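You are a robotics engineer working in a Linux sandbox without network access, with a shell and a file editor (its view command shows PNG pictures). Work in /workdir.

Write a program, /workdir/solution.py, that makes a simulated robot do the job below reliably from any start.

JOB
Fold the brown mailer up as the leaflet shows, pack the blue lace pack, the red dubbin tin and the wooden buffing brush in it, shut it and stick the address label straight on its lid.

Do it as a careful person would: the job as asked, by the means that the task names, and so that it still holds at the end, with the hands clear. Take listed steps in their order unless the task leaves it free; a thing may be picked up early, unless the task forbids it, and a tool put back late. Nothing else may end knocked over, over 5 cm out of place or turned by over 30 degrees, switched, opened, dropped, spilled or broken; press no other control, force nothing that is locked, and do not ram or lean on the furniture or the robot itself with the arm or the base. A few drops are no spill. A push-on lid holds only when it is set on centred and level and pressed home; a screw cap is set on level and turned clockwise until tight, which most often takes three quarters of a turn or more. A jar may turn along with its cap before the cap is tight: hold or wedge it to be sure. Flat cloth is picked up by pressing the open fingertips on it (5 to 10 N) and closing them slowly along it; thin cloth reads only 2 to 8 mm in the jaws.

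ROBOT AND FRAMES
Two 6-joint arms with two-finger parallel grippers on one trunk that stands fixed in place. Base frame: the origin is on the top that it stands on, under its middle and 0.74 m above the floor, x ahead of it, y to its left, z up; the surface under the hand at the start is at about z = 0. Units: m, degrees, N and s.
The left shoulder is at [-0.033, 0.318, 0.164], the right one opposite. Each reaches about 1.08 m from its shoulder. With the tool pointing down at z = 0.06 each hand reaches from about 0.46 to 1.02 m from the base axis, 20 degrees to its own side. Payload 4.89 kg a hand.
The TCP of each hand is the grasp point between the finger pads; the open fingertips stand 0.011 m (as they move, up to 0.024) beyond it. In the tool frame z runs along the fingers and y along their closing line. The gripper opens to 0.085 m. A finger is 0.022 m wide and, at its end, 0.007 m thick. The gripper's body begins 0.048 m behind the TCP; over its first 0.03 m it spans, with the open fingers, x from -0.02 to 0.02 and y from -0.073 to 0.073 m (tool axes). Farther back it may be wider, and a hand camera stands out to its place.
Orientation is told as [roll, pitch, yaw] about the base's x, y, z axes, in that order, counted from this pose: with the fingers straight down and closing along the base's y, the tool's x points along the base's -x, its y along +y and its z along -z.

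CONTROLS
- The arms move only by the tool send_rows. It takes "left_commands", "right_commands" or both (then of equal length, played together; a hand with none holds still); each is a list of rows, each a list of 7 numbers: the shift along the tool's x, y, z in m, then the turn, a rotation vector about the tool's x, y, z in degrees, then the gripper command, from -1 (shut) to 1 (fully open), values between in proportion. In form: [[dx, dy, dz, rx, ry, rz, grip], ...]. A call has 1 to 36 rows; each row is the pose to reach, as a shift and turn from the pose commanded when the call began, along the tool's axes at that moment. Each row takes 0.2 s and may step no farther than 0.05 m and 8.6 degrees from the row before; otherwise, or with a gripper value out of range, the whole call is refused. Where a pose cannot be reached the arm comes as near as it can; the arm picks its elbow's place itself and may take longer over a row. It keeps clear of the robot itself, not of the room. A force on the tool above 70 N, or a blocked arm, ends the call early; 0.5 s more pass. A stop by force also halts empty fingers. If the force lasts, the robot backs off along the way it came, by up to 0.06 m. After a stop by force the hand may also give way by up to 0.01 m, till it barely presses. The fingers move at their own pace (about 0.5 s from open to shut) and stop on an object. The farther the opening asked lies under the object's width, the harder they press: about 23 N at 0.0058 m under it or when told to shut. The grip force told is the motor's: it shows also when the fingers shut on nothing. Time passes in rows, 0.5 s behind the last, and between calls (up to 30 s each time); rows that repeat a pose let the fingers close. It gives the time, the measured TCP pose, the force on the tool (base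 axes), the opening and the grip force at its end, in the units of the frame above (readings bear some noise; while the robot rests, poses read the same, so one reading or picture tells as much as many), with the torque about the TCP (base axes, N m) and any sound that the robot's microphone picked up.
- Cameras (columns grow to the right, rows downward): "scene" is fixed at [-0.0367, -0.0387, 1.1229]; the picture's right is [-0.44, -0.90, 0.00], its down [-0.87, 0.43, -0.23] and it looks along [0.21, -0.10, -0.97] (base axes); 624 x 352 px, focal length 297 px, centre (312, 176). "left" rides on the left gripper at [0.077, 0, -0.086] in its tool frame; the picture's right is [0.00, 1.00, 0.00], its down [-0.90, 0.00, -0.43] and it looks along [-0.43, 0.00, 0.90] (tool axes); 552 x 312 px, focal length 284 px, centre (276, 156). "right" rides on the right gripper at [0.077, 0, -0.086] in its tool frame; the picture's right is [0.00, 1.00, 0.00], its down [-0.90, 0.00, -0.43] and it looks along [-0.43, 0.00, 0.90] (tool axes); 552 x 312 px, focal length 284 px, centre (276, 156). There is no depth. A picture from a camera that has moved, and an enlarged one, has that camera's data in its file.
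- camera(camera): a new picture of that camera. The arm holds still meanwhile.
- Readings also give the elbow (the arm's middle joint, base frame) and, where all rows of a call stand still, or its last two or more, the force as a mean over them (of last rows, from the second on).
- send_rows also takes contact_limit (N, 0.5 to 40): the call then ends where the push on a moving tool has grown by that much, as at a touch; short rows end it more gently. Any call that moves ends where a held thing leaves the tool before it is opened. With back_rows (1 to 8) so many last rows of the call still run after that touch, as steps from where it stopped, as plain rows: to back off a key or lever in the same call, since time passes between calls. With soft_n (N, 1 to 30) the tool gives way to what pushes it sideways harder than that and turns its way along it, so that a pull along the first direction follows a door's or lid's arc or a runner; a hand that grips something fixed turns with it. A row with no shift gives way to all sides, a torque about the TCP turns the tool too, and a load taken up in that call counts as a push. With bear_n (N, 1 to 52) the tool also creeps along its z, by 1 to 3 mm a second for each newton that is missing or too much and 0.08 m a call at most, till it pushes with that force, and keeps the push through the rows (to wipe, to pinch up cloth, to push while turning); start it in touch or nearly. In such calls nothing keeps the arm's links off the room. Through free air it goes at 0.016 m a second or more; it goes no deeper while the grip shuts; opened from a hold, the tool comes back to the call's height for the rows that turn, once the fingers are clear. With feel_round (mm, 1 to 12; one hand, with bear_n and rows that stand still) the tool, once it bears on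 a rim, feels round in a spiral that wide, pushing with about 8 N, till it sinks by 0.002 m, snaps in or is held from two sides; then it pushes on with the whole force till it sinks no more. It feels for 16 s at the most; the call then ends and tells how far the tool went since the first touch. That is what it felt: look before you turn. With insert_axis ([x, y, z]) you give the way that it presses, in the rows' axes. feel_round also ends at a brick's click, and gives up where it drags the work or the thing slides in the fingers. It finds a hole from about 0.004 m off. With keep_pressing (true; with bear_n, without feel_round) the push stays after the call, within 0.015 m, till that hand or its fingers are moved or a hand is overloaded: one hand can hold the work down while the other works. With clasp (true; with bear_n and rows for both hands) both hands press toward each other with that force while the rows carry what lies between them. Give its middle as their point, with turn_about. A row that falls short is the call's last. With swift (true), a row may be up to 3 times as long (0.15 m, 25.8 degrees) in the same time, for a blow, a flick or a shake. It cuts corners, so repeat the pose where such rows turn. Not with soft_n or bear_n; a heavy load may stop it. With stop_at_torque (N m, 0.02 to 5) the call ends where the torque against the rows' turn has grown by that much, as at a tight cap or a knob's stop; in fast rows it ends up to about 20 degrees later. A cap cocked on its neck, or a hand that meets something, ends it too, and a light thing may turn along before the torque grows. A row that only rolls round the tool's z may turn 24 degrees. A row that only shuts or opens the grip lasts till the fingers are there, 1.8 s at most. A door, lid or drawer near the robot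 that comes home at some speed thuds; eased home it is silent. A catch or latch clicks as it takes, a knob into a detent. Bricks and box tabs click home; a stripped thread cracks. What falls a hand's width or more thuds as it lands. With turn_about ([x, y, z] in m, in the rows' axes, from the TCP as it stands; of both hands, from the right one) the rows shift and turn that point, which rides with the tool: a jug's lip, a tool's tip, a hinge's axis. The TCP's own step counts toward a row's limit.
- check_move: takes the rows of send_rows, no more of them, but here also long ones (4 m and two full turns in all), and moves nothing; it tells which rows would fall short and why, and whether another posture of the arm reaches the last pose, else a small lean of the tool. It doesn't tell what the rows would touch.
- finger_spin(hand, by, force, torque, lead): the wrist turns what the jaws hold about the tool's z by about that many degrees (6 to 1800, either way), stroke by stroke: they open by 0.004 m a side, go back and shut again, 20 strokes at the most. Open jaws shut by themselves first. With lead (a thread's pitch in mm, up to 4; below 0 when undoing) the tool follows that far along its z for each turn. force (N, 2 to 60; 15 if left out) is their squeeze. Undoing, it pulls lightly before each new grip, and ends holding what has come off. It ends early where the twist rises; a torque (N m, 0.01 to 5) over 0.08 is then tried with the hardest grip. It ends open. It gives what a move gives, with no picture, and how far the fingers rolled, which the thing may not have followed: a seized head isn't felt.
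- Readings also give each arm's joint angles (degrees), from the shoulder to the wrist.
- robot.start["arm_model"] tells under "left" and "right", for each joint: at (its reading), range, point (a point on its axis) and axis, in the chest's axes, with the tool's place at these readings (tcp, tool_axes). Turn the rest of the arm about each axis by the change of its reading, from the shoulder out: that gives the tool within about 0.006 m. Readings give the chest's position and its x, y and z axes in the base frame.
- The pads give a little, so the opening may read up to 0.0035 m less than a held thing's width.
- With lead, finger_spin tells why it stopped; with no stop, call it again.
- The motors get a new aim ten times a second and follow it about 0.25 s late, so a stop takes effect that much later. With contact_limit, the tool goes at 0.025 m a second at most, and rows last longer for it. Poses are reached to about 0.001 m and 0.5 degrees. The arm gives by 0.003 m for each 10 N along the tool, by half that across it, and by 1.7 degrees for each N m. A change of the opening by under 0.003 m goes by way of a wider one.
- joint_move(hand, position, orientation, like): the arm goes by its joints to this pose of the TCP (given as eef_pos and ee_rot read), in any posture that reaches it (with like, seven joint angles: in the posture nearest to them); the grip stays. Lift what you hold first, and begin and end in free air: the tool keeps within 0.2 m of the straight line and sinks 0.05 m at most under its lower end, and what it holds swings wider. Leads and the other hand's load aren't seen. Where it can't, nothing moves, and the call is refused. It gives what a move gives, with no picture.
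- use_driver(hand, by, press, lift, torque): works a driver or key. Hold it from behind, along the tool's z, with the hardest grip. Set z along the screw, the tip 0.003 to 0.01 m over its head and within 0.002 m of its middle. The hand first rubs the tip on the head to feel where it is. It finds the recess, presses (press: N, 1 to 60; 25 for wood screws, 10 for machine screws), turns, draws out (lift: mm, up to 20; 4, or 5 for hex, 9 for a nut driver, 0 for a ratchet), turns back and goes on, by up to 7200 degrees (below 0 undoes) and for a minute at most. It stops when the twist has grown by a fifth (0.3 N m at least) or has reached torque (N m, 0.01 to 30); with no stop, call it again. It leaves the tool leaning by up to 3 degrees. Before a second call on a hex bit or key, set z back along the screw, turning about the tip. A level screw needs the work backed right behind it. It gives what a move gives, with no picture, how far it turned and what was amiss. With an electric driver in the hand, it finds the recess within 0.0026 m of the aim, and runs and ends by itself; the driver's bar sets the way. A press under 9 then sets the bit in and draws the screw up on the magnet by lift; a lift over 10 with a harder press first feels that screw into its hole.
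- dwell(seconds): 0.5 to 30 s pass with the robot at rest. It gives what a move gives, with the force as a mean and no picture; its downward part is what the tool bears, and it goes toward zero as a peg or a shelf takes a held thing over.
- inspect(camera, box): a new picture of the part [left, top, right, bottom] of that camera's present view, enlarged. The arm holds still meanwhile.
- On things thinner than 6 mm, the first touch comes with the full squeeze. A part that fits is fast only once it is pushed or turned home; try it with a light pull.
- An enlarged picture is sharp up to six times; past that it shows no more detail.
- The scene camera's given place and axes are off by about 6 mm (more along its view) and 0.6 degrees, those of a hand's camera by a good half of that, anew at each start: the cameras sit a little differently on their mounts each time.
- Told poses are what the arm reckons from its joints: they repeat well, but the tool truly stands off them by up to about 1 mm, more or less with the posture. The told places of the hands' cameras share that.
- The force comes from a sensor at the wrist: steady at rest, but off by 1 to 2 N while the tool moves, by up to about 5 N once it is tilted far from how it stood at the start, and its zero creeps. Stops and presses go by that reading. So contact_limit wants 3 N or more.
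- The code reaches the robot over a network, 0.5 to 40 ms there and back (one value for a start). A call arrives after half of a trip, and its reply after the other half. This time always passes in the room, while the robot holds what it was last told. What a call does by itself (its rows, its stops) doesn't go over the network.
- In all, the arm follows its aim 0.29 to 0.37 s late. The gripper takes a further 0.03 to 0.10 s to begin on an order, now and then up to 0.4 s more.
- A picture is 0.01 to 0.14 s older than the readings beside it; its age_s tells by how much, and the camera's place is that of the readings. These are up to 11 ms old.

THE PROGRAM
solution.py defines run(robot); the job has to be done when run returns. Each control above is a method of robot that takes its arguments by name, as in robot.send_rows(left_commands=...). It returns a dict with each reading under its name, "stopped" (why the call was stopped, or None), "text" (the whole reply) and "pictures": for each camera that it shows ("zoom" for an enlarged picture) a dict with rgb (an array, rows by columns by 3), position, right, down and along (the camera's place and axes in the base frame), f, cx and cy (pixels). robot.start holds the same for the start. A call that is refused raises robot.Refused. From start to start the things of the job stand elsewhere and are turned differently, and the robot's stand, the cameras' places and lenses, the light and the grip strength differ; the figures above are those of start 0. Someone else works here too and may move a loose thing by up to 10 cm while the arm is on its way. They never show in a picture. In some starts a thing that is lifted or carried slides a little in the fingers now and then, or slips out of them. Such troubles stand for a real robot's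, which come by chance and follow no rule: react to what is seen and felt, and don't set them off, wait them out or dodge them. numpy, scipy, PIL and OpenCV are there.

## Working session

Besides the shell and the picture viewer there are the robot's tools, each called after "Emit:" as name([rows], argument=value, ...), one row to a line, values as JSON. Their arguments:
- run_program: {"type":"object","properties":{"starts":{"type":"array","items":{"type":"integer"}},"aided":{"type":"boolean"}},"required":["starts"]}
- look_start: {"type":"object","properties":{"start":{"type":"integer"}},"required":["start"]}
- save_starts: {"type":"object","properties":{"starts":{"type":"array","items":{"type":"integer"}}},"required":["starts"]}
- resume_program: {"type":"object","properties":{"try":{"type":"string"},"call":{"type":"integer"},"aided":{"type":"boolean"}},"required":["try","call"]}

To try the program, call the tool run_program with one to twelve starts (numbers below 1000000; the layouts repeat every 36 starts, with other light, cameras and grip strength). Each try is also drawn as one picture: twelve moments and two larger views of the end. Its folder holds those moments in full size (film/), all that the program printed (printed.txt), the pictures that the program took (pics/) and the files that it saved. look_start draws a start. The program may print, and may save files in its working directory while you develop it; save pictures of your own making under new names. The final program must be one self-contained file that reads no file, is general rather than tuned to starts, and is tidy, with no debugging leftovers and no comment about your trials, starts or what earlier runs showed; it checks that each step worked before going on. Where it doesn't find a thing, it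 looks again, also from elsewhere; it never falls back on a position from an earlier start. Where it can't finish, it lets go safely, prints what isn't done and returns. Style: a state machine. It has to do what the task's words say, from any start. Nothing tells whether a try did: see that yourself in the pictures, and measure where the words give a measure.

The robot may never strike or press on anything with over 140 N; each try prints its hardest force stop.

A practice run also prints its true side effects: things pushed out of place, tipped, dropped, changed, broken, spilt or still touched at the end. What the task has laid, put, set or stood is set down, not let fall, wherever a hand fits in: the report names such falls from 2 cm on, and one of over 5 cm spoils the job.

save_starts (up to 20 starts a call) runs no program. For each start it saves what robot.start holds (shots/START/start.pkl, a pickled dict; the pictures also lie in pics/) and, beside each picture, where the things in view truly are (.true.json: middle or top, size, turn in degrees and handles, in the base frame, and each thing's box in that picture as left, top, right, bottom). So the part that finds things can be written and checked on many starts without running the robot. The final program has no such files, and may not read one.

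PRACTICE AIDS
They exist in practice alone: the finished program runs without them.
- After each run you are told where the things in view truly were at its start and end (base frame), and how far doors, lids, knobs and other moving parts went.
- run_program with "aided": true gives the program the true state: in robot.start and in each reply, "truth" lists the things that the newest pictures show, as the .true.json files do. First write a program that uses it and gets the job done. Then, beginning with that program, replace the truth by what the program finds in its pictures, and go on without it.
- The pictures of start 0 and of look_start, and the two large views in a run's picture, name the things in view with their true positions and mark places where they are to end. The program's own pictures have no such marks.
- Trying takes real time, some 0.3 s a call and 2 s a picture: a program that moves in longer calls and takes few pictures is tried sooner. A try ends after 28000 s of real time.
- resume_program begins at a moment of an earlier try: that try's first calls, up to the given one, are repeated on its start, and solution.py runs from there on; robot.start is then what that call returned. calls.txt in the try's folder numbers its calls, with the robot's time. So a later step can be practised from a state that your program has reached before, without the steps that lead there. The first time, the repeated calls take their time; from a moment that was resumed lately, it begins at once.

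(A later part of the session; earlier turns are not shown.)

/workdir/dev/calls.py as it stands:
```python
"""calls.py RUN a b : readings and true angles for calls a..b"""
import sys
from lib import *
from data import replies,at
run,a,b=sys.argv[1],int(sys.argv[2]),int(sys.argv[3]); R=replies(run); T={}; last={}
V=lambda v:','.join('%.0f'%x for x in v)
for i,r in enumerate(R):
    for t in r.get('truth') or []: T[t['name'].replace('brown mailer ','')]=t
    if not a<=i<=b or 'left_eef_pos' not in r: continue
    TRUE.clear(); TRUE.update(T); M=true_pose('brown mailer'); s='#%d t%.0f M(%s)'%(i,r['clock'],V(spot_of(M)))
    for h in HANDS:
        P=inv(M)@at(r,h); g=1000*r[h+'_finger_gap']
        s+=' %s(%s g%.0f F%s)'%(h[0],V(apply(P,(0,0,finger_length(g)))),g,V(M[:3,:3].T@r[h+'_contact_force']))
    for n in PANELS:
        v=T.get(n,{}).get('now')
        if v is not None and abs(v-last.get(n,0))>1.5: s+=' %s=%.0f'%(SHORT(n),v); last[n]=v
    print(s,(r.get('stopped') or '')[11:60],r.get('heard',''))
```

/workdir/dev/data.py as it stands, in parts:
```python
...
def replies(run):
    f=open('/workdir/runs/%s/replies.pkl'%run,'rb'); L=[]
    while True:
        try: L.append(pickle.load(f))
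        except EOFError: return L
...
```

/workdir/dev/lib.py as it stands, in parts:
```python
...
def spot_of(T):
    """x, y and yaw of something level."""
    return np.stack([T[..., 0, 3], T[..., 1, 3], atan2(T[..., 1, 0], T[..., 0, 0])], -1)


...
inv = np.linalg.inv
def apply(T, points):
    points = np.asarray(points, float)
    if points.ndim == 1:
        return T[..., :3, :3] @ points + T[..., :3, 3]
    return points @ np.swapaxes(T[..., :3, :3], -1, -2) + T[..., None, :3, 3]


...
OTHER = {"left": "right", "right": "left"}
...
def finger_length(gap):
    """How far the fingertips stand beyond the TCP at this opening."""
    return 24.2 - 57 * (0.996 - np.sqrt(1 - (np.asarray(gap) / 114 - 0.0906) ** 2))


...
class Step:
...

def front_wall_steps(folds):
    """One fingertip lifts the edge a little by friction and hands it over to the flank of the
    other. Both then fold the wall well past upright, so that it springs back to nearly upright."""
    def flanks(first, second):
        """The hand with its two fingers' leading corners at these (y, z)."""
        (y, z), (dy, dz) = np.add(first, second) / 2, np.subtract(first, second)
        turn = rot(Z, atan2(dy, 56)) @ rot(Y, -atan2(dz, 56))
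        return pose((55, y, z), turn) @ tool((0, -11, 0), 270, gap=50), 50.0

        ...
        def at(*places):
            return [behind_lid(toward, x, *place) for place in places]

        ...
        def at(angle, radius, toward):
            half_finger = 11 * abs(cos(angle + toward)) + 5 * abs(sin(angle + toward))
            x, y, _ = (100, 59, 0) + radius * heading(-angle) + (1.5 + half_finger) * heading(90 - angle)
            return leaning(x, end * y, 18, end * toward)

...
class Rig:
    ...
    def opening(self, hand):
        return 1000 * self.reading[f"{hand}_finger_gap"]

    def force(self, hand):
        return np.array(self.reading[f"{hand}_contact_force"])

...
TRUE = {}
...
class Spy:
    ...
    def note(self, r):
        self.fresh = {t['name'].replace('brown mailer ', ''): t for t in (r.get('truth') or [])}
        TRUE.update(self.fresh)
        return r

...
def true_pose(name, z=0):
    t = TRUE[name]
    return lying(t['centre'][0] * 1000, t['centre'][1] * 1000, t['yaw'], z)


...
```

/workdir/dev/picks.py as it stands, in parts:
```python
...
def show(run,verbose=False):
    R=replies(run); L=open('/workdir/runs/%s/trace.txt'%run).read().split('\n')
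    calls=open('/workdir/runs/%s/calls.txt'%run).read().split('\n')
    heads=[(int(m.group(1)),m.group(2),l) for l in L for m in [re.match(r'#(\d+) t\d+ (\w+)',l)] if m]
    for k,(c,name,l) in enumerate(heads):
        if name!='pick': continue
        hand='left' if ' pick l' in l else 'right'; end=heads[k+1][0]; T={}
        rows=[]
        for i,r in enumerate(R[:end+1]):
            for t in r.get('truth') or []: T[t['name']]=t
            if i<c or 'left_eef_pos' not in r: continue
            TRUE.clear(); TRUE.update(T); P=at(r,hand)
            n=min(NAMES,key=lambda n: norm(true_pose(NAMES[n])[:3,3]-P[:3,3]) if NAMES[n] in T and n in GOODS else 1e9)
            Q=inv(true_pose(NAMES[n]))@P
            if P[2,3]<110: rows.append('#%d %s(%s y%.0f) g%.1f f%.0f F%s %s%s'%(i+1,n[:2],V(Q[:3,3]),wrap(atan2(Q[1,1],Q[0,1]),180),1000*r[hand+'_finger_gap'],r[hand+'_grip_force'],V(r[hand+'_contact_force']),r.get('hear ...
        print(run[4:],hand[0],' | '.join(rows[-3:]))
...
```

```bash
cd /workdir/dev; python calls.py 085_start162 66 84; echo; python calls.py 085_start162 148 162; echo; python calls.py 085_start178 114 130; sed -n 70,84p ../runs/085_start162/calls.txt | cut -c1-150
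```

```text
#66 t195 M(-20,-232,-103) l(-64,26,54 g0 F-1,1,0) r(-53,-122,46 g50 F-1,0,1)  
#69 t197 M(-20,-232,-103) l(-65,25,17 g0 F-1,2,1) r(-53,-121,46 g50 F-1,0,0)  
#70 t198 M(-20,-232,-103) l(-64,25,7 g0 F-6,-2,18) r(-53,-121,46 g50 F-1,1,0)  
#71 t199 M(-20,-232,-103) l(-64,25,6 g0 F-8,-3,27) r(-53,-122,46 g50 F-1,1,0)  
#75 t201 M(-20,-233,-103) l(-65,25,6 g0 F-8,-3,27) r(-54,-98,11 g50 F-1,-0,2)  
#76 t202 M(-20,-233,-103) l(-65,25,6 g0 F-8,-3,27) r(-55,-98,2 g50 F-1,-1,2)  
#77 t203 M(-20,-233,-103) l(-65,25,6 g0 F-8,-3,27) r(-55,-98,2 g50 F-1,-0,3)  
#78 t204 M(-20,-233,-103) l(-65,25,6 g0 F-8,-3,27) r(-55,-98,2 g50 F1,0,7)  
#79 t206 M(-20,-233,-103) l(-65,25,6 g0 F-7,-3,27) r(-56,-159,3 g50 F-0,0,1)  
#80 t210 M(-18,-234,-103) l(-65,25,6 g0 F-5,3,26) r(-53,-146,9 g50 F-0,0,0)  
#81 t216 M(-18,-234,-103) l(-65,25,6 g0 F-4,3,25) r(-55,-25,29 g50 F0,-0,0)  
#82 t224 M(-18,-234,-103) l(-65,25,6 g0 F-4,2,25) r(-55,-25,29 g50 F-1,-1,0)  
#83 t227 M(-18,-234,-103) l(-65,25,6 g0 F-4,2,25) r(-54,-136,99 g50 F1,0,-1)  
#84 t228 M(-18,-234,-103) l(-66,22,53 g0 F-1,1,1) r(-55,-135,99 g50 F-0,-0,-1)  

#149 t376 M(-25,-244,-113) l(-66,25,17 g0 F-1,0,1) r(-55,-122,46 g50 F-1,-0,0)  
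#150 t377 M(-25,-244,-113) l(-65,25,6 g0 F-6,-3,18) r(-55,-122,46 g50 F-1,-0,0)  
#151 t378 M(-25,-244,-113) l(-65,25,6 g0 F-8,-6,27) r(-55,-122,46 g50 F-1,-1,0)  
#155 t380 M(-25,-244,-113) l(-65,25,6 g0 F-7,-5,27) r(-56,-96,10 g50 F-0,-0,0)  
#156 t381 M(-25,-244,-113) l(-65,25,6 g0 F-7,-5,27) r(-56,-97,2 g50 F-0,-1,3)  
#157 t383 M(-25,-244,-113) l(-65,25,6 g0 F-7,-5,27) r(-58,-159,2 g50 F0,0,1)  
#158 t387 M(-23,-246,-113) l(-66,26,6 g0 F-4,2,25) r(-55,-148,9 g51 F4,-10,-2) fw=12  
#159 t394 M(-23,-246,-113) l(-66,26,6 g0 F-3,3,24) r(-58,-25,31 g52 F-1,-3,13) fw=147 rfe=-28 lfe=-28  
#160 t402 M(-23,-246,-113) l(-66,26,6 g0 F-4,3,25) r(-58,-24,31 g48 F-1,-4,11)  
#161 t405 M(-23,-246,-113) l(-66,26,6 g0 F-3,3,25) r(-57,-135,98 g51 F-1,1,-0) fw=87 rfe=-13 lfe=-13  
#162 t406 M(-23,-245,-113) l(-66,22,53 g0 F-1,0,1) r(-56,-135,98 g51 F-1,1,-0)  

#114 t361 M(47,-129,44) l(55,-119,45 g50 F-0,0,0) r(-66,27,54 g0 F1,-0,1)  
#117 t362 M(47,-129,44) l(55,-119,45 g50 F0,0,0) r(-65,27,17 g0 F1,-0,1)  
#118 t364 M(47,-129,44) l(55,-119,45 g50 F-0,0,-0) r(-66,26,7 g0 F-2,-6,25)  
#119 t365 M(47,-129,44) l(55,-119,45 g50 F0,0,0) r(-66,26,7 g0 F-3,-8,32)  
#123 t367 M(47,-129,44) l(55,-94,10 g50 F1,0,0) r(-66,26,7 g0 F-3,-9,32)  
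#124 t368 M(47,-129,44) l(55,-94,3 g50 F1,1,4) r(-66,26,7 g0 F-3,-8,32)  
#125 t370 M(47,-129,44) l(55,-156,2 g50 F0,1,0) r(-65,26,7 g0 F-3,-8,32)  
#126 t374 M(44,-123,47) l(43,-152,8 g50 F2,-4,-1) r(-66,27,7 g0 F-2,1,29) fw=7  
#127 t380 M(43,-122,47) l(52,-30,29 g50 F0,0,0) r(-66,25,7 g0 F-2,2,29) fw=0  
#128 t388 M(44,-122,47) l(52,-29,29 g50 F0,0,0) r(-67,26,7 g0 F-2,1,29)  
#129 t391 M(44,-122,47) l(44,-141,98 g50 F0,0,0) r(-67,26,7 g0 F-2,1,29)  
#130 t392 M(44,-123,47) l(45,-140,98 g50 F0,0,0) r(-66,23,54 g0 F0,-1,0)  
70 198.3 s send_rows
71 199.3 s send_rows
72 199.3 s camera
73 199.4 s camera
74 199.4 s check_move
75 200.9 s send_rows
76 202.1 s send_rows
77 203.1 s send_rows
78 204.2 s send_rows
79 206.2 s send_rows
80 210.3 s send_rows
81 215.9 s send_rows
82 224.4 s dwell
83 227.1 s send_rows
84 228.3 s send_rows
```

```bash
cd /workdir/dev; cat > fws.py <<'E'
"""fws.py RUN..: front wall lifts"""
import sys,re,glob,os
from lib import *
from data import replies,at
V=lambda v:','.join('%.0f'%x for x in v)
V1=lambda v:','.join('%.1f'%x for x in v)
def show(run):
    R=replies(run); L=open('/workdir/runs/%s/trace.txt'%run).read().split('\n')
    heads=[(int(m.group(1)),m.group(2),l) for l in L for m in [re.match(r'#(\d+) t\d+ (\w+)',l)] if m]
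    for k,(c,name,l) in enumerate(heads):
        if name!='front_wall' or '!!' in l: continue
        hand='left' if 'wall l' in l else 'right'; end=heads[k+1][0]; T={}; S=[]
        for i,r in enumerate(R[:end+1]):
            for t in r.get('truth') or []: T[t['name']]=t
            if i<c or 'left_eef_pos' not in r: continue
            TRUE.clear(); TRUE.update(T); M=true_pose('brown mailer')
            S.append((M,r,T.get('brown mailer front wall',{}).get('now')))
        M0=S[-6][0]
        def tip(j,h=hand): r=S[j][1]; return apply(inv(M0)@at(r,h),(0,0,finger_length(50 if h==hand else 1000*r[h+'_finger_gap'])))
        F=lambda j,h=hand: M0[:3,:3].T@S[j][1][h+'_contact_force']
        o=OTHER[hand]
        print(run[9:],'FAIL' if '!!' in heads[k+1][2] else 'ok  ',hand[0],'hold(%s g%.0f F%s)'%(V(tip(-6,o)[:2]),1000*S[-6][1][o+'_finger_gap'],V(F(-6,o))),'feel z%.1f F%.0f'%(tip(-7)[2],F(-7)[2]),'aside(%s) F%.0f'%(V1(tip(-6)),F(-6)[2]),'lift F%s fw%s'%(V(F(-5)),S[-5][2]),'moved',V(spot_of(inv(M0)@S[-5][0])))
for run in sys.argv[1:]:
    try: show(os.path.basename(run))
    except Exception as e: print(run,repr(e)[:50])
E
python fws.py ../runs/083_* ../runs/085_*
```

```text
108 ok   r hold(-61,32 g0 F-2,5,22) feel z7.1 F-2 aside(-2.1,-25.4,32.5) F13 lift F-1,-1,12 fw147.1 moved 0,0,0
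110 ok   l hold(-63,33 g0 F-4,7,26) feel z9.9 F-1 aside(-4.8,-25.8,34.6) F17 lift F-0,-2,12 fw147.0 moved 0,0,-0
114 ok   l hold(63,33 g0 F-2,7,28) feel z2.8 F4 aside(-56.4,-157.2,2.1) F0 lift F-2,-8,-2 fw11.9 moved -1,4,-2
115 ok   l hold(-63,32 g0 F-3,7,26) feel z10.4 F-2 aside(-3.4,-25.4,34.0) F14 lift F-1,-2,11 fw146.5 moved -0,0,-0
119 ok   l hold(65,25 g0 F-2,6,27) feel z9.3 F-1 aside(55.1,-23.0,34.8) F16 lift F3,-3,12 fw147.3 moved -0,-0,-0
127 ok   r hold(-67,25 g0 F-3,-6,26) feel z2.6 F7 aside(-59.2,-158.9,1.6) F0 lift F4,-8,-2 fw11.9 moved 1,4,-0
129 ok   r hold(72,22 g0 F-4,4,29) feel z8.2 F-1 aside(1.1,-25.6,33.6) F16 lift F2,-2,13 fw147.2 moved -0,-0,-0
138 ok   r hold(73,22 g0 F-3,8,30) feel z8.0 F-2 aside(1.2,-25.1,33.2) F16 lift F3,-1,13 fw147.2 moved 0,0,0
143 ok   r hold(-62,31 g0 F5,-4,28) feel z3.4 F7 aside(56.7,-160.6,2.3) F1 lift F1,-6,-2 fw6.3 moved -0,4,1
150 ok   l hold(64,33 g0 F-2,8,32) feel z9.0 F-2 aside(-51.8,-26.2,35.5) F13 lift F2,-2,10 fw145.6 moved 1,-1,-0
154 ok   r hold(-68,24 g0 F-4,2,24) feel z9.0 F-1 aside(-58.2,-24.7,33.1) F14 lift F3,-3,11 fw147.1 moved 0,-0,-0
155 ok   l hold(66,24 g0 F-5,4,23) feel z2.9 F6 aside(56.0,-159.3,1.9) F0 lift F-3,-11,-1 fw12.2 moved 1,2,0
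157 ok   l hold(-65,24 g0 F6,-2,24) feel z2.8 F5 aside(-55.5,-160.3,2.2) F-0 lift F3,-8,-2 fw11.7 moved -0,2,-0
162 FAIL r hold(-65,25 g0 F-7,-3,27) feel z2.2 F7 aside(-55.9,-159.2,2.9) F1 lift F-0,0,0 fw-0.0 moved 1,2,0
162 FAIL r hold(-65,25 g0 F-6,-4,28) feel z2.1 F6 aside(-55.5,-159.2,2.4) F1 lift F-0,0,0 fw0.5 moved 1,2,0
162 ok   r hold(-65,25 g0 F-7,-5,27) feel z2.2 F3 aside(-58.0,-158.6,1.6) F1 lift F4,-10,-2 fw12.4 moved 1,3,0
166 ok   r hold(-67,24 g0 F-6,6,26) feel z9.0 F-2 aside(-57.8,-25.6,32.4) F11 lift F-2,-4,10 fw147.1 moved 0,0,0
167 ok   r hold(-64,26 g0 F-7,-3,26) feel z2.7 F5 aside(-56.9,-157.8,2.6) F0 lift F2,-8,-1 fw12.6 moved 1,3,0
168 ok   r hold(62,33 g0 F4,6,25) feel z9.5 F-2 aside(-51.2,-26.9,34.1) F16 lift F2,-0,12 fw145.8 moved 0,0,-0
169 FAIL l hold(-64,25 g0 F-2,-5,24) feel z3.2 F6 aside(57.9,-160.1,2.9) F0 lift F1,-4,-1 fw6.6 moved 2,4,2
169 FAIL l hold(-62,26 g0 F-3,-7,32) feel z2.9 F5 aside(60.5,-155.9,2.4) F-0 lift F1,-6,-2 fw7.0 moved 2,6,3
169 FAIL l hold(-63,25 g0 F-3,-4,24) feel z2.9 F3 aside(59.1,-158.5,2.5) F-1 lift F1,-4,-2 fw7.0 moved 1,5,3
169 ok   l hold(-3,24 g0 F-3,4,28) feel z9.9 F-3 aside(54.1,-26.2,35.5) F15 lift F-0,-1,11 fw144.7 moved 0,-0,-0
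171 ok   l hold(-61,33 g0 F4,0,30) feel z2.8 F5 aside(1.0,-158.4,2.8) F1 lift F-1,-10,-1 fw12.2 moved -1,3,1
172 ok   l hold(-62,30 g0 F5,6,30) feel z2.1 F5 aside(58.0,-160.1,2.2) F0 lift F-0,-9,-2 fw11.5 moved -0,1,1
178 FAIL l hold(-64,26 g0 F-4,-8,32) feel z3.0 F4 aside(55.6,-158.8,2.6) F0 lift F0,-1,-0 fw-0.0 moved 1,4,1
178 FAIL l hold(-65,26 g0 F-3,-8,32) feel z2.9 F4 aside(55.4,-156.2,1.5) F0 lift F2,-4,-1 fw6.6 moved 2,6,3
178 FAIL l hold(-65,27 g0 F-3,-6,25) feel z2.8 F4 aside(54.1,-158.3,2.5) F1 lift F0,0,0 fw-0.0 moved 1,3,1
178 ok   l hold(-65,26 g0 F-4,-7,32) feel z2.8 F6 aside(56.9,-156.8,1.5) F1 lift F2,-5,-1 fw7.8 moved 2,5,3
```

```bash
cd /workdir/dev; python rolls.py $(cd ../runs; ls -d 085_*) | sed 's/start//' | cut -c1-260
```

```text
150 #217 hold(-65,-59,38) | 91,-5,35 g31 F-0,1,0 o89 t88 i66 b84 | 100,-3,20 g10 F4,1,12 o90 t84 i97 b85 CLICK CLICK | 100,-4,111 g35 F1,1,0 o90 t87 i93 b85
150 #262 hold(63,-59,40) | 97,-7,19 g16 F-11,-3,17 o90 t72 i102 b85 | 100,-6,7 g9 F-7,-4,42 o90 t90 i91 b85 CLICK CLICK | 101,-8,110 g36 F0,-1,-1 o90 t89 i90 b-
154 #246 hold(63,-58,39) | 96,-4,21 g18 F-12,-4,24 o89 t77 i94 b86 | 100,-4,16 g10 F-4,-1,7 o90 t82 i99 b86 CLICK CLICK | 101,-7,110 g35 F-0,-0,-1 o90 t93 i86 b-
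154 #272 hold(-39,-60,38) | 97,-5,20 g16 F-7,1,11 o90 t73 i100 b- | 100,-7,8 g9 F1,-1,5 o90 t91 i89 b- CLICK CLICK | 102,-7,110 g25 F0,-0,-1 o90 t90 i89 b-
155 #148 hold(37,-59,39) | 95,-4,22 g19 F-10,-3,20 o89 t78 i93 b86 | 100,-4,20 g10 F-1,-2,16 o90 t80 i100 b86 CLICK CLICK | 102,-4,110 g35 F-0,-1,-0 o90 t92 i87 b86
155 #210 hold(-65,-58,39) | 96,-6,21 g19 F-10,-3,20 o89 t78 i92 b86 | 100,-6,19 g9 F-1,-3,15 o90 t81 i100 b86 CLICK CLICK | 101,-5,7 g10 F-0,-1,4 o90 t95 i86 b86 | 99,-5,109 g25 F-0,-0,-0 o90 t94 i86 b-
157 #186 hold(64,-60,39) | 97,-5,17 g15 F-5,-1,9 o90 t71 i104 b84 | 100,-4,7 g10 F-0,-7,39 o90 t90 i90 b84 CLICK CLICK | 100,-5,110 g35 F-0,0,-0 o90 t89 i90 b-
157 #256 hold(-41,-59,39) | 91,-7,31 g31 F-2,-1,-0 o89 t90 i67 b- | 100,-5,6 g9 F4,-6,33 o90 t92 i89 b- CLICK CLICK | 101,-7,111 g35 F-1,0,-1 o90 t91 i89 b-
162 #317 hold(64,-58,38) | 98,-5,17 g15 F-6,1,10 o90 t71 i103 b86 | 101,-4,6 g9 F-2,-9,45 o90 t95 i86 b86 CLICK CLICK | 101,-6,110 g35 F1,1,1 o90 t94 i86 b-
162 #357 hold(-40,-59,39) | 98,-5,20 g16 F-3,-1,11 o90 t72 i101 b- | 101,-6,6 g9 F7,-3,33 o90 t87 i93 b- CLICK CLICK | 101,-7,110 g35 F-0,1,0 o90 t87 i92 b-
166 #252 hold(62,-60,38) | 98,-5,20 g15 F-7,-0,17 o90 t71 i104 b86 | 100,-5,15 g10 F-4,0,5 o90 t80 i100 b86 CLICK CLICK | 102,-6,110 g35 F0,0,-0 o90 t94 i86 b86
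166 #292 hold(-41,-60,38) | 91,-6,34 g28 F1,1,-3 o90 t98 i59 b- | 99,-7,7 g9 F9,-7,30 o90 t88 i92 b86 CLICK CLICK | 99,-6,112 g35 F0,0,-0 o90 t88 i92 b-
167 #245 hold(63,-60,39) | 94,-7,21 g23 F-17,-2,22 o89 t86 i81 b86 | 100,-8,13 g9 F-2,-1,1 o90 t80 i100 b86 CLICK CLICK | 102,-8,110 g35 F1,-0,-0 o90 t91 i88 b-
167 #291 hold(-40,-59,39) | 94,-7,22 g22 F-8,0,15 o89 t86 i82 b- | 100,-6,7 g9 F9,-3,32 o90 t89 i91 b- CLICK CLICK | 101,-7,110 g35 F-0,1,-0 o90 t88 i91 b-
168 #214 hold(65,-58,39) | 96,-7,17 g17 F-11,-1,14 o90 t73 i100 b85 | 100,-5,7 g10 F2,-1,5 o90 t94 i87 b85 CLICK CLICK | 101,-6,109 g26 F0,0,-1 o90 t93 i87 b-
168 #258 hold(-40,-59,39) | 91,-5,34 g31 F-3,-2,-0 o89 t96 i59 b- | 99,-5,12 g11 F1,0,-6 o90 t69 i109 b- | 98,-6,118 g28 F-1,-1,-1 o90 t69 i109 b-
169 #417 hold(63,-59,39) | 93,-5,22 g23 F-19,-4,23 o89 t89 i77 b86 | 95,-3,9 g20 F1,-0,-0 o89 t76 i96 b86 | 97,-4,113 g35 F0,0,-1 o50 t52 i52 b-
169 #466 hold(65,-58,38) | 102,-5,32 g72 F-0,1,23 o43 t79 i39 b87 | 107,-4,30 g72 F0,2,6 o40 t79 i41 b88 | 103,-6,101 g85 F0,0,-1 o37 t54 i42 b-
169 #515 hold(63,-58,39) | 95,-4,44 g50 F2,0,4 o50 t73 i44 b- | 109,-5,29 g72 F1,4,6 o32 t79 i43 b- | 107,-4,101 g85 F-1,1,-2 o23 t54 i42 b-
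169 #565 hold(63,-58,39) | 102,-6,14 g13 F-1,-1,-1 o14 t50 i38 b- | 102,-5,110 g35 F-1,1,-1 o11 t- i38 b-
171 #181 hold(63,-59,39) | 100,-6,12 g14 F-0,-0,1 o90 t69 i110 b84 | 100,-5,7 g9 F-3,-8,39 o90 t89 i91 b84 CLICK CLICK | 100,-6,110 g35 F-0,-0,-1 o90 t88 i91 b-
171 #250 hold(-40,-58,40) | 92,-8,30 g27 F-1,1,-1 o89 t92 i68 b- | 100,-7,7 g9 F9,-3,24 o90 t88 i92 b- CLICK CLICK | 100,-8,112 g35 F0,1,-1 o90 t88 i92 b-
172 #204 hold(63,-60,39) | 98,-5,16 g14 F-5,-0,10 o90 t70 i106 b86 | 100,-5,6 g9 F0,0,1 o90 t91 i90 b86 CLICK CLICK | 100,-6,110 g35 F-0,1,-0 o90 t94 i86 b-
172 #232 hold(-41,-59,38) | 91,-7,35 g28 F1,0,-3 o90 t98 i59 b- | 100,-8,7 g10 F9,-1,30 o90 t86 i94 b- CLICK CLICK | 100,-6,111 g36 F-0,0,-1 o90 t86 i93 b-
178 #329 hold(-42,-59,39) | 96,-4,20 g19 F-13,-0,19 o89 t78 i93 b85 | 100,-5,7 g10 F-8,-8,46 o90 t92 i89 b85 CLICK CLICK | 102,-6,110 g35 F-0,0,-1 o90 t90 i89 b-
178 #396 hold(39,-59,39) | 96,-7,21 g19 F-9,-1,17 o89 t77 i94 b- | 100,-6,7 g9 F0,-9,40 o90 t90 i90 b- CLICK CLICK | 101,-7,111 g35 F1,0,1 o90 t90 i90 b-
```

```bash
cd /workdir/dev; python calls.py 085_start169 416 424; echo; python calls.py 085_start168 257 268; echo; python calls.py 085_start155 209 218; echo; python calls.py 085_start154 271 278; grep -A6 "side r" ../runs/085_start168/trace.txt | cut -c1-200;  cat ../src/b_mailer.py
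```

```text
#416 t880 M(432,343,-90) l(-244,-10,28 g0 F-2,-0,-2) r(63,-60,39 g3 F2,-0,-0) fw=90 bw=86 rfe=87 rbe=81 lfe=86 lbe=83 low=13 lwt=7 liw=7  
#417 t883 M(431,343,-90) l(-101,-9,126 g0 F-1,-0,-1) r(63,-59,39 g3 F1,-0,-0) lfe=90 lbe=90 low=90  
#418 t889 M(431,347,-90) l(-93,-5,22 g23 F19,-4,23) r(64,-58,38 g3 F-12,2,-4) lwt=89 liw=77  
#419 t890 M(431,347,-90) l(-93,-5,22 g23 F19,-4,24) r(64,-58,38 g3 F-10,2,-4)  
#420 t892 M(431,346,-90) l(-95,-3,9 g20 F-1,-0,-0) r(63,-58,38 g3 F2,-1,0) lwt=76 liw=96 row 7 (left hand): the force on the tool passed i 
#421 t893 M(431,347,-90) l(-94,-4,11 g35 F0,0,-0) r(64,-58,38 g3 F1,-1,-1)  
#422 t894 M(431,347,-90) l(-94,-4,45 g36 F1,0,-1) r(63,-58,38 g3 F-2,1,-0) low=88 lwt=69 liw=81  
#423 t896 M(431,346,-90) l(-97,-4,79 g36 F-1,0,-0) r(63,-58,38 g3 F1,-0,-1) lbe=88 low=82 lwt=54 liw=52  
#424 t897 M(431,347,-90) l(-97,-4,113 g35 F-0,0,-1) r(64,-58,38 g3 F0,-1,-1) lfe=87 lbe=83 low=50  

#257 t536 M(445,284,-92) l(-40,-59,39 g3 F-0,0,-1) r(242,-11,28 g0 F-1,1,3) fw=90 bw=85 rfe=87 rbe=82 row=14 rwt=8 riw=7 lfe=90 lbe=90 low=90 lwt=92 liw=87  
#258 t540 M(445,284,-92) l(-40,-59,39 g3 F-1,0,-1) r(99,-10,126 g0 F0,-0,0) rfe=90 row=90  
#259 t544 M(444,283,-92) l(-41,-58,39 g3 F2,1,-1) r(91,-5,34 g31 F-3,-2,-0) rbe=89 rwt=96 riw=59 row 20 (right hand): the held thing left the tool 
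#260 t546 M(445,283,-92) l(-41,-59,39 g3 F4,1,-3) r(95,-6,22 g21 F-10,-2,15) rwt=83 riw=86  
#261 t547 M(445,283,-92) l(-41,-59,39 g3 F3,1,-3) r(95,-6,23 g20 F-8,-2,15) rwt=80 riw=90  
#262 t549 M(445,284,-92) l(-41,-59,41 g3 F-2,-1,3) r(99,-5,12 g11 F1,0,-6) rwt=69 riw=109 row 7 (right hand): the force on the tool passed  
#263 t550 M(445,283,-92) l(-41,-59,39 g3 F-0,0,-1) r(97,-5,16 g28 F-1,-1,-0)  
#264 t552 M(445,283,-92) l(-41,-59,39 g3 F-0,0,-1) r(97,-5,50 g28 F-1,-0,0)  
#265 t553 M(445,283,-92) l(-41,-59,39 g3 F-0,-0,-1) r(97,-6,84 g28 F-2,-1,0)  
#266 t554 M(445,283,-92) l(-41,-59,39 g3 F-0,0,-1) r(98,-6,118 g28 F-1,-1,-1)  
#267 t556 M(445,283,-92) l(-41,-59,39 g3 F-0,0,-1) r(98,-6,153 g28 F-1,-2,-1)  
#268 t558 M(445,283,-92) l(-41,-59,39 g3 F-0,0,-2) r(98,-7,186 g28 F-1,-1,-1)  

#209 t405 M(303,-96,-56) l(-64,-59,39 g3 F-1,-0,0) r(242,-9,27 g0 F3,1,-0) fw=90 bw=86 rfe=87 rbe=85 row=13 rwt=7 riw=6 lfe=90 lbe=90 low=90 lwt=92 liw=88  
#210 t408 M(303,-96,-55) l(-65,-58,39 g3 F-1,-0,-1) r(100,-12,126 g0 F2,0,1) rfe=90 rbe=90 row=90  
#211 t414 M(304,-97,-56) l(-63,-60,39 g3 F5,1,-2) r(96,-6,21 g19 F-10,-3,20) rwt=78 riw=92  
#212 t416 M(304,-96,-56) l(-64,-60,39 g3 F2,1,-0) r(100,-6,19 g9 F-1,-3,15) rwt=81 riw=100  click, click
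#213 t418 M(303,-96,-56) l(-63,-59,39 g3 F-1,-1,0) r(101,-5,7 g10 F-0,-1,4) rwt=95 riw=86 row 7 (right hand): the force on the tool passed  
#214 t419 M(303,-96,-56) l(-63,-59,39 g3 F-1,-1,-0) r(101,-5,8 g25 F1,-1,4)  
#215 t421 M(304,-96,-56) l(-64,-60,39 g3 F0,-0,-0) r(100,-6,41 g25 F1,-0,-1)  
#216 t422 M(303,-96,-56) l(-63,-59,39 g3 F-0,-0,0) r(100,-5,75 g25 F1,-1,-0)  
#217 t424 M(303,-96,-56) l(-63,-59,39 g3 F-0,-0,0) r(99,-5,109 g25 F-0,-0,-0)  
#218 t426 M(303,-96,-56) l(-63,-59,39 g3 F-0,-0,0) r(99,-5,142 g25 F0,-1,0)  

#271 t546 M(449,335,-91) l(-40,-60,39 g3 F-1,-0,-1) r(242,-14,28 g0 F2,2,-2) fw=90 bw=86 rfe=87 rbe=83 row=13 rwt=7 riw=6 lfe=90 lbe=90 low=90 lwt=93 liw=86  
#272 t549 M(449,336,-91) l(-39,-60,38 g3 F-1,0,-1) r(101,-12,126 g0 F1,0,-0) rfe=90 row=90  
#273 t554 M(448,335,-92) l(-38,-60,38 g3 F3,-1,-2) r(97,-5,20 g16 F-7,1,11) rbe=90 rwt=73 riw=100  
#274 t556 M(449,335,-92) l(-39,-60,39 g3 F-0,-1,-2) r(100,-5,19 g9 F-1,1,11) rwt=78 riw=103  
#275 t558 M(449,336,-91) l(-39,-60,39 g3 F1,-1,-1) r(100,-7,8 g9 F1,-1,5) rwt=91 riw=89 row 8 (right hand): the force on the tool passed  click, click
#276 t559 M(449,336,-91) l(-39,-60,39 g3 F-0,-1,-0) r(100,-7,8 g25 F-0,0,0)  
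#277 t561 M(449,336,-91) l(-38,-60,39 g3 F-0,-1,-0) r(100,-7,41 g25 F0,-0,-1)  
#278 t562 M(449,336,-91) l(-38,-60,39 g3 F-0,-0,0) r(101,-7,76 g25 F0,0,-0)  
#244 t518 side r !!Trouble: the arm stopped: stopped in row 7 (right hand): the force on the tool passed its limit at 70 N (the readings a [latch/nudge/move/send/go_on] p4 c1
#262 t549 recover p0 c0
#276 t569 verify rbe=90 row=90 rwt=69/90 riw=109/90 p3 c0
#279 t569 plan @445,284,-92 p0 c15
#279 t569 drag r> to 445,284,-68 p2 c0
#288 t598 plan @461,287,-65 p3 c0
#291 t598 pick r p4 c0


# --------------------------------------------------------------------------
# The mailer
# --------------------------------------------------------------------------

CARD = 3.0
SIDES = {"right": 1, "left": -1}
SIDE_PANELS = ("front ear", "back ear", "outer wall", "wall top", "inner wall")
GOODS = {"lace pack": (42, 90, 17), "dubbin tin": (53, 53, 18), "buffing brush": (34, 100, 19)}
PACKED_AT = {"lace pack": (-61, 4), "dubbin tin": (55, -14), "buffing brush": (-5, 4)}
LABEL, LABEL_AT = (100, 92), (15, 2, 79)


def both_halves(points):
    return points + [(-x, y) for x, y in points[::-1]]


def make_panels():
    """name: (parent, nearest point of its crease, outline) on the flat blank."""
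    panels = {
        "floor": (None, None, both_halves([(103.3, -58.9), (103.3, 58.9)])),
        "front wall": ("floor", (0, -58.9), both_halves([(100, -135.5), (100, -58.9)])),
        "back wall": ("floor", (0, 58.9), both_halves([(100, 58.9), (100, 136.1)])),
        "lid": ("back wall", (0, 136.1), both_halves([(93, 136.1), (93, 250.5)])),
        "tuck flap": ("lid", (0, 250.5), both_halves([(88, 250.5), (88, 298), (85, 309.5), (76.5, 318), (65, 321)])),
    }
    ear = [(100, 61), (151, 61), (154, 65), (154, 117), (130, 131), (100, 133)]
    right = {
        "front ear": ("front wall", 100, [(x, -y) for x, y in ear[::-1]]),
        "back ear": ("back wall", 100, ear),
        "outer wall": ("floor", 103.3, [(103.3, -60), (180.3, -60), (180.3, 60), (103.3, 60)]),
        "wall top": ("outer wall", 180.3, [(180.3, -56.5), (187, -56.5), (187, 56.5), (180.3, 56.5)]),
        "inner wall": ("wall top", 187, [(187, -56.2), (260, -53), (260, 53), (187, 56.2)]),
        "lid wing": ("lid", 92.3, [(92.3, 138), (104, 139), (118, 144), (130, 152), (145, 167), (160, 187),
                                   (160.5, 220), (92.3, 243)]),
    }
    for side, s in SIDES.items():
        for name, (parent, crease, outline) in right.items():
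            parent = parent if parent not in right else f"{side} {parent}"
            panels[f"{side} {name}"] = (parent, (s * crease, 0), [(s * x, y) for x, y in outline[::s]])
    return {name: (parent, crease, np.array([(x, y, CARD / 2) for x, y in outline]))
            for name, (parent, crease, outline) in panels.items()}


PANELS = make_panels()


def panel_poses(folds):
    """Where the folds (name: degrees) take each panel of the flat blank."""
    poses = {}
    for name, (parent, crease, _) in PANELS.items():
        poses[name] = poses.get(parent, np.eye(4))
        if folds.get(name):
            axis = np.sign([crease[1], -crease[0], 0])
            poses[name] = poses[name] @ hinge((*crease, CARD / 2), axis, folds[name])
    return poses


def along_outline(corners, spacing):
    """Points round a polygon, its corners among them."""
    ends = np.roll(corners, -1, 0)
    return np.vstack([np.linspace(a, b, int(norm(b - a) // spacing) + 1, endpoint=False)
                      for a, b in zip(corners, ends)])


def mailer_rim(folds):
    """Points along the panels' edges. Folding the front wall leaves its ears splayed a little."""
    folds = {**{f"{side} front ear": -12 * ("front wall" in folds) for side in SIDES}, **folds}
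    points = np.vstack([apply(T, along_outline(PANELS[name][2], 30)) for name, T in panel_poses(folds).items()])
    return points[np.unique(np.round(points / 12), axis=0, return_index=True)[1]]


class Box:
    """A block between two corners of its own frame."""

    def __init__(self, frame, low, high):
        low, high = np.array(low, float), np.array(high, float)
        self.frame, self.half = frame @ pose((low + high) / 2), np.float32((high - low) / 2)
        self.inward = np.float32(inv(self.frame))

    def moved(self, frame):
        return Box(frame @ self.frame, -self.half, self.half)

    def corners(self):
        return apply(self.frame, np.array(list(itertools.product((-1, 1), repeat=3))) * self.half)


def mailer_boxes(frame, shapes, sways=(-5, 3, 11)):
    """Blocks for the panels under each of these folds, with the sway of an open lid."""
    boxes = {}
    for folds in shapes:
        for sway in sways if "back wall" in folds and "lid" not in folds else (0,):
            for name, T in panel_poses({**folds, "back wall": folds.get("back wall", 0) + sway}).items():
                outline = PANELS[name][2]
                boxes[name, T.tobytes()] = Box(frame @ T, outline.min(0) - 1.5 * Z, outline.max(0) + 1.5 * Z)
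    return list(boxes.values())


def standing_boxes(shapes):
    return [box for box in mailer_boxes(np.eye(4), shapes) if box.corners()[:, 2].max() > 30]


def box_distance(boxes, points):
    """How far each point is from the nearest block."""
    columns = np.ascontiguousarray(points.reshape(-1, 3).T, np.float32)
    least = np.full(columns.shape[1], np.inf, np.float32)
    for box in boxes:
        local = box.inward[:3, :3] @ columns
        local += box.inward[:3, 3:]
        np.abs(local, out=local)
        local -= box.half[:, None]
        np.maximum(local, 0, out=local)
        local *= local
        np.minimum(least, local.sum(0), out=least)
    return np.sqrt(least).reshape(points.shape[:-1])


def box_gap(boxes, balls, radii):
    """The least distance between blocks and a set of balls."""
    return (box_distance(boxes, balls) - radii).min(-1)
```

```bash
cd /workdir; cat src/g_eyes.py
```

```text
# --------------------------------------------------------------------------
# Looking
# --------------------------------------------------------------------------

MAST_BALLS = np.vstack([np.linspace((0, 0, 100), (-167, 0, 1086), 41),
                        [(0, 0, 25), (-55, 0, 90), (0, 0, 90), (55, 0, 90)]])
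MAST_RADII = np.array([24] * 41 + [54, 44, 38, 38])
BESIDE_LENS = np.array([place.get("x", 0) <= 0 for _, place in ARM])
SPRING = {"lid": 10, "outer wall": 12, "wall": 25, "wing": 25}  # by how much a crease may stay open
ROUND_A_FOOT = ((120, 200), (400, 250), (330, 680), (50, 800), (-200, 280))


def patch(x, y, radius):
    return np.array([(x, y, 0) + radius * share * heading(way) for way in range(0, 360, 45) for share in (0.4, 1)])


class Looker:
    """Takes pictures, and takes a hand's camera to where it sees a place."""

    def __init__(self, rig, room):
        self.rig, self.room, pictures = rig, room, rig.reading["pictures"]
        self.lenses = {name: Lens(name, picture) for name, picture in pictures.items()}
        self.mounts = {name: inv(self.carrier(name)) @ camera_pose(picture) for name, picture in pictures.items()}
        self.moment, self.newest = rig.reading, {name: self.view_of(name, pictures[name]) for name in pictures}

    def carrier(self, camera):
        return self.rig.at(camera) if camera in HANDS else np.eye(4)

    def obstacles(self, camera, **arms):
        """The robot's balls and their radii, as they stand in a camera's way."""
        arms = {**{hand: self.rig.balls(hand) for hand in HANDS}, **arms}
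        kept = {hand: BESIDE_LENS | (hand != camera) for hand in HANDS}
        return (np.vstack([MAST_BALLS] + [arms[hand][kept[hand]] for hand in HANDS]),
                np.concatenate([MAST_RADII] + [ARM_RADII[kept[hand]] for hand in HANDS]))

    def view_of(self, camera, picture):
        return View(self.lenses[camera], picture, *self.obstacles(camera))

    def view(self, camera):
        """What a camera sees now."""
        if self.moment is not self.rig.reading:
            self.moment, self.newest = self.rig.reading, {}
        if camera not in self.newest:
            self.newest[camera] = self.view_of(camera, self.rig.robot.camera(camera=camera)["pictures"][camera])
        return self.newest[camera]

    def share_seen(self, camera, carrier, points, **arms):
        eye = carrier @ self.mounts[camera]
        framed = self.lenses[camera].frames(apply(inv(eye), points))
        return np.mean(framed & ~hidden(eye[:3, 3], points, *self.obstacles(camera, **arms)))

    def views_of(self, points, cameras=("scene", *HANDS)):
        """Views by the cameras that see some of the points from where they are."""
        return [self.view(camera) for camera in cameras if self.share_seen(camera, self.carrier(camera), points) > 0.08]

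    def look_at(self, points, distance, hands=HANDS, unlike=(), past=()):
        """Takes a free hand's camera to a clear view of the points that is unlike the given views
        and goes past the blocks `past`. Returns a list with that view, or an empty one."""
        rig, middle, options = self.rig, points.mean(0), []
        aims = list(itertools.product(range(0, 360, 20), (-25, -12, 0, 15), (1, 0.8, 1.25)))
        for hand in (hand for hand in hands if hand not in rig.loads):
            poses = np.array([tool((0, 0, 0), camera, lean, camera) for camera, lean, _ in aims])
            eyes = poses @ self.mounts[hand]
            poses = shifted(poses, middle - eyes[:, :3, 3] - distance * np.array(aims)[:, 2:] * eyes[:, :3, 2])
            q = joints(hand, poses)
            reached = np.flatnonzero(np.isfinite(q).all(1))
            for k in reached[self.room.travel_gap(hand, q[reached], OPEN, FAR_OFF, self.room.card()) > 20]:
                balls, eye, (_, lean, share) = arm_shape(hand, q[k], OPEN)[1], poses[k] @ self.mounts[hand], aims[k]
                cost = 2 * abs(lean + 15) + 300 * abs(share - 1) + np.abs(q[k] - rig.angles(hand)).max() / 2
                cost += 150 * (arms_gap(balls, rig.balls(OTHER[hand])) < TIGHT)
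                cost -= 600 * self.share_seen(hand, poses[k], points, **{hand: balls})
                cost += 600 * np.mean(box_distance(past, np.linspace(points, eye[:3, 3], 20)[2:]).min(0) < 8)
                cost += sum(5 * max(80 - norm(turn_between(eye, view.told)), 0) for view in unlike)
                options.append((cost, hand, poses[k]))
        for _, hand, T in sorted(options, key=lambda option: option[0])[:12:3]:
            if any(rig.try_travel({hand: [(T, OPEN)]}, alone) for alone in (True, False)):
                return [self.view(hand)]
        return []


def best_match(figure, views, low, high, guess, spread):
    """The best fit of a figure anywhere between two corners, or None."""
    fits = [(Fit(figure, views, [*spot, *guess[3:]], spread), score)
            for spot, score in (locate(figure, views, low, high) if views else []) if score > 0.25]
    fits = [(fit.share + score, fit) for fit, score in fits if fit.share > figure.least_share]
    return max(fits, key=lambda pair: pair[0])[1] if fits else None


class Eyes(Looker):
    """Keeps what is known of the room up to date."""

    def survey(self):
        """Looks all round the robot, with the hands high and only over what has been seen to be table."""
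        room, views = self.room, [self.view(camera) for camera in self.lenses]
        balls, radii = self.obstacles("scene")
        low = balls[:, 2] < CEILING
        taken = np.vstack([balls[low, :2] + s * (radii[low, None] + 12) for s in (1, -1)])
        room.headroom = 280.0
        self.find_bounds(views, taken)
        looks = [(hand, x, s * y) for hand, s in zip(HANDS, (1, -1)) for x, y in ROUND_A_FOOT]
        for look in 2 * looks:
            if look in looks and inside(room.table, np.array(look[1:])) > -330:
                for view in self.look_at(patch(*look[1:], 150), 520, look[:1]):
                    views.append(view)
                    looks.remove(look)
                    self.find_bounds(views, taken)
        views.append(self.view("scene"))
        self.find_bounds(views, taken)
        spots = {name: self.discover(name, figure, views) for name, figure in FIGURES.items()}
        for name, spot in spots.items():
            room.put(name, spot)
        room.headroom = 0.0
        self.find_bounds(views, taken)
        self.calibrate(views)
        self.find_bounds(views, taken)
        close = [view for view in views if view.lens.name in HANDS]
        for name, spot in spots.items():
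            if name != "mailer":
                room.put(name, Fit(FIGURES[name], close, spot, ROUGH).state)
        known = [face for name, spot in spots.items() for face in FIGURES[name].faces(spot)]
        room.blocks.update(clutter(close, room.table, known + [box.corners() for box in room.blocks.values()]))

    def find_bounds(self, views, taken):
        """The arms may use the space over the table, that which they took at first,
        and that on the side which the leaflet faces, where one stands to read it."""
        room = self.room
        for lens in self.lenses.values():
            lens.balance([view for view in views if view.lens is lens])
        room.table = table_extent([view for view in views if view.lens.balanced])
        free = np.vstack([taken, room.table + (0 if room.headroom else [[-25], [25]])])
        leaflet = best_match(FIGURES["leaflet"], views, *room.table, np.zeros(3), ROUGH)
        if leaflet:
            free = np.vstack([free, 1000 * np.round(heading(leaflet.state[2] - 90)[:2])])
        room.walls = np.array([free.min(0), free.max(0)])

    def discover(self, name, figure, views):
        """A thing's spot, from the views so far or else from new ones."""
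        fit = best_match(figure, views, *self.room.table, np.zeros(3), ROUGH)
        fit = fit or best_match(figure, [view for view in views if view.lens.name in HANDS], *self.room.table,
                                np.zeros(3), ROUGH)
        return (fit or self.find(name, figure, locate(figure, views, *self.room.table)[0][0], ROUGH, 10)).state

    def calibrate(self, survey):
        """Learns how the cameras sit on their mounts, from views of the flat blank."""
        room, figure, lenses = self.room, FIGURES["mailer"], list(self.lenses.values())
        for _ in range(3):
            views = []
            for hand, distance in itertools.product(HANDS, (380, 260, 320)):
                own = [view for view in views if view.lens.name == hand]
                views += self.look_at(apply(room.mailer, patch(0, 60, 170)), distance, [hand], own)
            views.append(self.view("scene"))
            fit = self.find("mailer", figure, spot_of(room.mailer), ROUGH, 10)
            stayed = spot_distance(fit.state, spot_of(room.mailer)) < 15
            room.put("mailer", fit.state)
            if stayed:
                break
            survey = []
        for reaches in ((25, 16, 10), (8, 6, 4, 3)):
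            fit = Fit(figure, survey + views, fit.state, ROUGH, reaches, lenses)
            for lens in lenses:
                own = [view.lens is lens for view in survey + views]
                lens.wobble = 0.7 if (fit.counts * fit.shares)[own].sum() > 100 else lens.wobble
        room.put("mailer", fit.state)

    def find(self, name, figure, guess, spread, precision, past=()):
        """Fits a figure near a guess to within `precision`. Where the cameras don't show it well enough from
        where they are, a hand goes to look: there, from other sides, and then all over the table."""
        state, distance = np.array(guess, float), 190 + 0.7 * norm(figure.marks - figure.marks.mean(0)).max()
        (x0, y0), (x1, y1) = self.room.table
        elsewhere = dots(np.linspace(x0 + 150, x1 - 150, 3), np.arange(y0 + 150, y1, 340), 0)
        elsewhere = sorted(elsewhere, key=lambda place: -norm(place[:2] - state[:2]))
        views, looked, misses = self.views_of(apply(lying(*state[:3]), figure.marks)), [], 0
        while True:
            fit = Fit(figure, views, state, spread) if views else None
            if not (fit and fit.is_sure()):
                fit = best_match(figure, views, state[:2] - 250, state[:2] + 250, state, spread) if looked else None
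            if fit and (fit.doubt() < precision or len(looked) > 2):
                return fit
            state, misses = fit.state if fit else state, misses + (fit is None)
            if fit or misses < 4:
                new = self.look_at(apply(lying(*state[:3]), figure.marks), distance + 150 * (misses > 1 and not fit),
                                   unlike=looked, past=past)
                if fit and not new:
                    return fit
                views, looked = (views if fit else looked[-1:]) + new, looked + new
            elif elsewhere:
                state[:2] = elsewhere.pop()[:2]
                views = looked = self.look_at(patch(*state[:2], 150), 500, past=past)
            else:
                raise Lost(f"the {name} is nowhere to be seen")

    def find_thing(self, name, precision):
        """Finds the feeder, the board or one of the goods again. Returns how far it has moved."""
        room, before = self.room, spot_of(self.room.frames[name])
        for _ in range(2):
            level = room.frames[name][2, 3]
            figure = goods_figure(name, level) if name in GOODS else FIGURES[name]
            spot = self.find(name, figure, spot_of(room.frames[name]), ROUGH, precision, room.card()).state
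            room.put(name, (*spot[:2], before[2] + wrap(spot[2] - before[2], figure.period)))
            if room.frames[name][2, 3] == level:
                break
        return spot_distance(spot_of(room.frames[name]), before)

    def sees_packed(self, name):
        """Whether one of the goods lies in the mailer. Its walls may hide a part of it."""
        room, figure, place = self.room, goods_figure(name, CARD), spot_of(self.room.frames[name])
        marks = apply(lying(*place), figure.marks)
        for look in (lambda: self.views_of(marks, HANDS), lambda: self.look_at(marks, 260, past=room.card())):
            views = look() if room.level_at(place) == CARD else []
            for spot, score in locate(figure, views, place[:2] - 25, place[:2] + 25)[:1] if views else []:
                if score > 0.3 and room.level_at(spot) == CARD:
                    return True
        self.find_thing(name, 5)
        return room.frames[name][2, 3] == CARD

    def mailer_guess(self, folds, angles):
        """The mailer's figure, its state as last seen and how far that may be off."""
        figure = MailerFigure(angles, folds)
        return (figure, np.array([*spot_of(self.room.mailer), *(angles.get(name, 0) for name in figure.loose)]),
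                np.array([8, 8, 3, *figure.loose.values()]))

    def adopt(self, fit):
        self.room.put("mailer", fit.state)
        self.room.angles = fit.figure.angles_at(fit.state)

    def find_mailer(self, precision=2.2):
        self.adopt(self.find("mailer", *self.mailer_guess(self.room.folds, self.room.angles), precision))

    def check_mailer(self, **held):
        """Makes sure, without moving, that the mailer is where it was, if with some creases held at other angles."""
        figure, guess, spread = self.mailer_guess(self.room.folds, {**self.room.angles, **held})
        marks = apply(self.room.mailer, figure.marks)
        for cameras in (HANDS, ("scene", *HANDS)):
            views = self.views_of(marks, cameras)
            fit = Fit(figure, views, guess, spread / 4, (12, 8, 5, 3)) if views else None
            if fit and fit.is_sure() and fit.doubt() < 2.2:
                break
        if fit and fit.counts.sum() > 25:
            if fit.share < 0.45 or spot_distance(fit.state[:3], guess[:3]) > 9:
                raise Moved("the mailer has moved")
            self.room.put("mailer", fit.state)

    def sees_folded(self, result):
        """Finds how far the creases have gone toward a step's result, and tells whether that is far enough."""
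        def reached(fit):
            return all(fit.figure.angles_at(fit.state)[name] > angle - spring for name, angle in result.items()
                       for kind, spring in SPRING.items() if name.endswith(kind))

        room, fits = self.room, []
        guesses = [self.mailer_guess({**room.folds, **result}, {**room.angles, **result})]
        for share in (0.5, 0):
            partly = {name: share * angle + (1 - share) * room.angles.get(name, 0) for name, angle in result.items()}
            guesses.append(self.mailer_guess(room.folds, {**room.angles, **partly}))
        telling = np.vstack([apply(room.mailer @ panel_poses(figure.angles)[name], PANELS[name][2])
                             for figure, _, _ in guesses for name in result])
        views, looked = self.views_of(apply(room.mailer, guesses[0][0].marks)), []
        for attempt in range(3):
            if attempt:
                looked += self.look_at(telling, 360, unlike=looked)
            seen = looked if len(looked) > 1 else views + looked
            fits = [Fit(figure, seen, guess, spread) for figure, guess, spread in guesses if seen]
            if looked and not any(fit.is_sure() for fit in fits):
                fits = [best_match(figure, seen, guess[:2] - 150, guess[:2] + 150, guess, spread) or fit
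                        for fit, (figure, guess, spread) in zip(fits, guesses)]
            leads = [250] + [fit.lead_over(fits[0]) for fit in fits[1:]]
            if fits and fits[0].is_sure() and reached(fits[0]) and leads[1] < 250 and leads[2] < -250:
                break
        if not fits:
            raise Trouble("no camera gets a view of the mailer")
        self.adopt(fits[np.argmax(leads)])
        return reached(fits[np.argmax(leads)])

    def sees_ears_in(self, ears):
        """Whether bare table shows wherever these ears would stand if they were still out."""
        room, looked = self.room, []
        before, room.angles = room.angles, {**room.angles, **ears}
        self.find_mailer(4)
        angles = {**room.angles, **ears}
        places = [[apply(room.mailer @ panel_poses({**angles, ear: angle})[ear], PANELS[ear][2])
                   for angle in range(-75, 31, 15)] for ear in ears]
        outlines, (x0, y0), (x1, y1) = np.reshape(places, (-1, 3)), *room.table
        table = along_outline(np.array([(x0, y0, 0), (x1, y0, 0), (x1, y1, 0), (x0, y1, 0)]), 20)
        things = [apply(room.mailer @ T, along_outline(PANELS[name][2], 10)) for name, T in panel_poses(angles).items()]
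        things += [face for name in ("leaflet", "board") for face in FIGURES[name].faces(spot_of(room.frames[name]))]
        counts, views = np.zeros((*np.shape(places)[:2], 2)), self.views_of(outlines, HANDS)
        for attempt in range(3):
            if attempt:
                views = self.look_at(outlines, 260, unlike=looked)
                looked += views
            for view in views:
                bare = view.open * view.silhouette([table]) * (1 - cv2.dilate(view.silhouette(things), np.ones((15, 15))))
                votes = np.dstack([bare * (view.colour("brown") > 0.7), bare])
                counts += [[votes[view.silhouette([face]) > 0].sum(0) for face in faces] for faces in places]
            if (np.median(counts[..., 1], 1) > 250).all():
                break
        out = (counts[..., 0] > 0.8 * counts[..., 1] + 40).any(1)
        room.angles.update({ear: before.get(ear, 0) if is_out else 85 for ear, is_out in zip(ears, out)})
        return not out.any()

    def check_feeder(self, hand):
        """Makes sure, from beside it, that the feeder is where it was."""
        spot = spot_of(self.room.frames["feeder"])
        fit = Fit(FEEDER_BODY, [self.view(hand)], spot, (2, 2, 1), (10, 6, 4))
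        if fit.counts.sum() > 20 and fit.share < 0.2:
            raise Moved("the feeder has moved")

    def find_stuck_label(self):
        """The label's spot on the lid, in the mailer's frame, or None."""
        place, views = self.room.mailer @ pose((*LABEL_AT[:2], 0)), []
        for _ in range(2):
            views += self.look_at(apply(place, STUCK_LABEL.blanks), 260, unlike=views)
            fit = best_match(STUCK_LABEL, views, place[:2, 3] - 70, place[:2, 3] + 70, np.zeros(3), ROUGH)
            if fit:
                self.find_mailer()
                x, y, yaw = spot_of(inv(self.room.mailer) @ lying(*fit.state))
                return x, y, wrap(yaw, 180)
        return None
```

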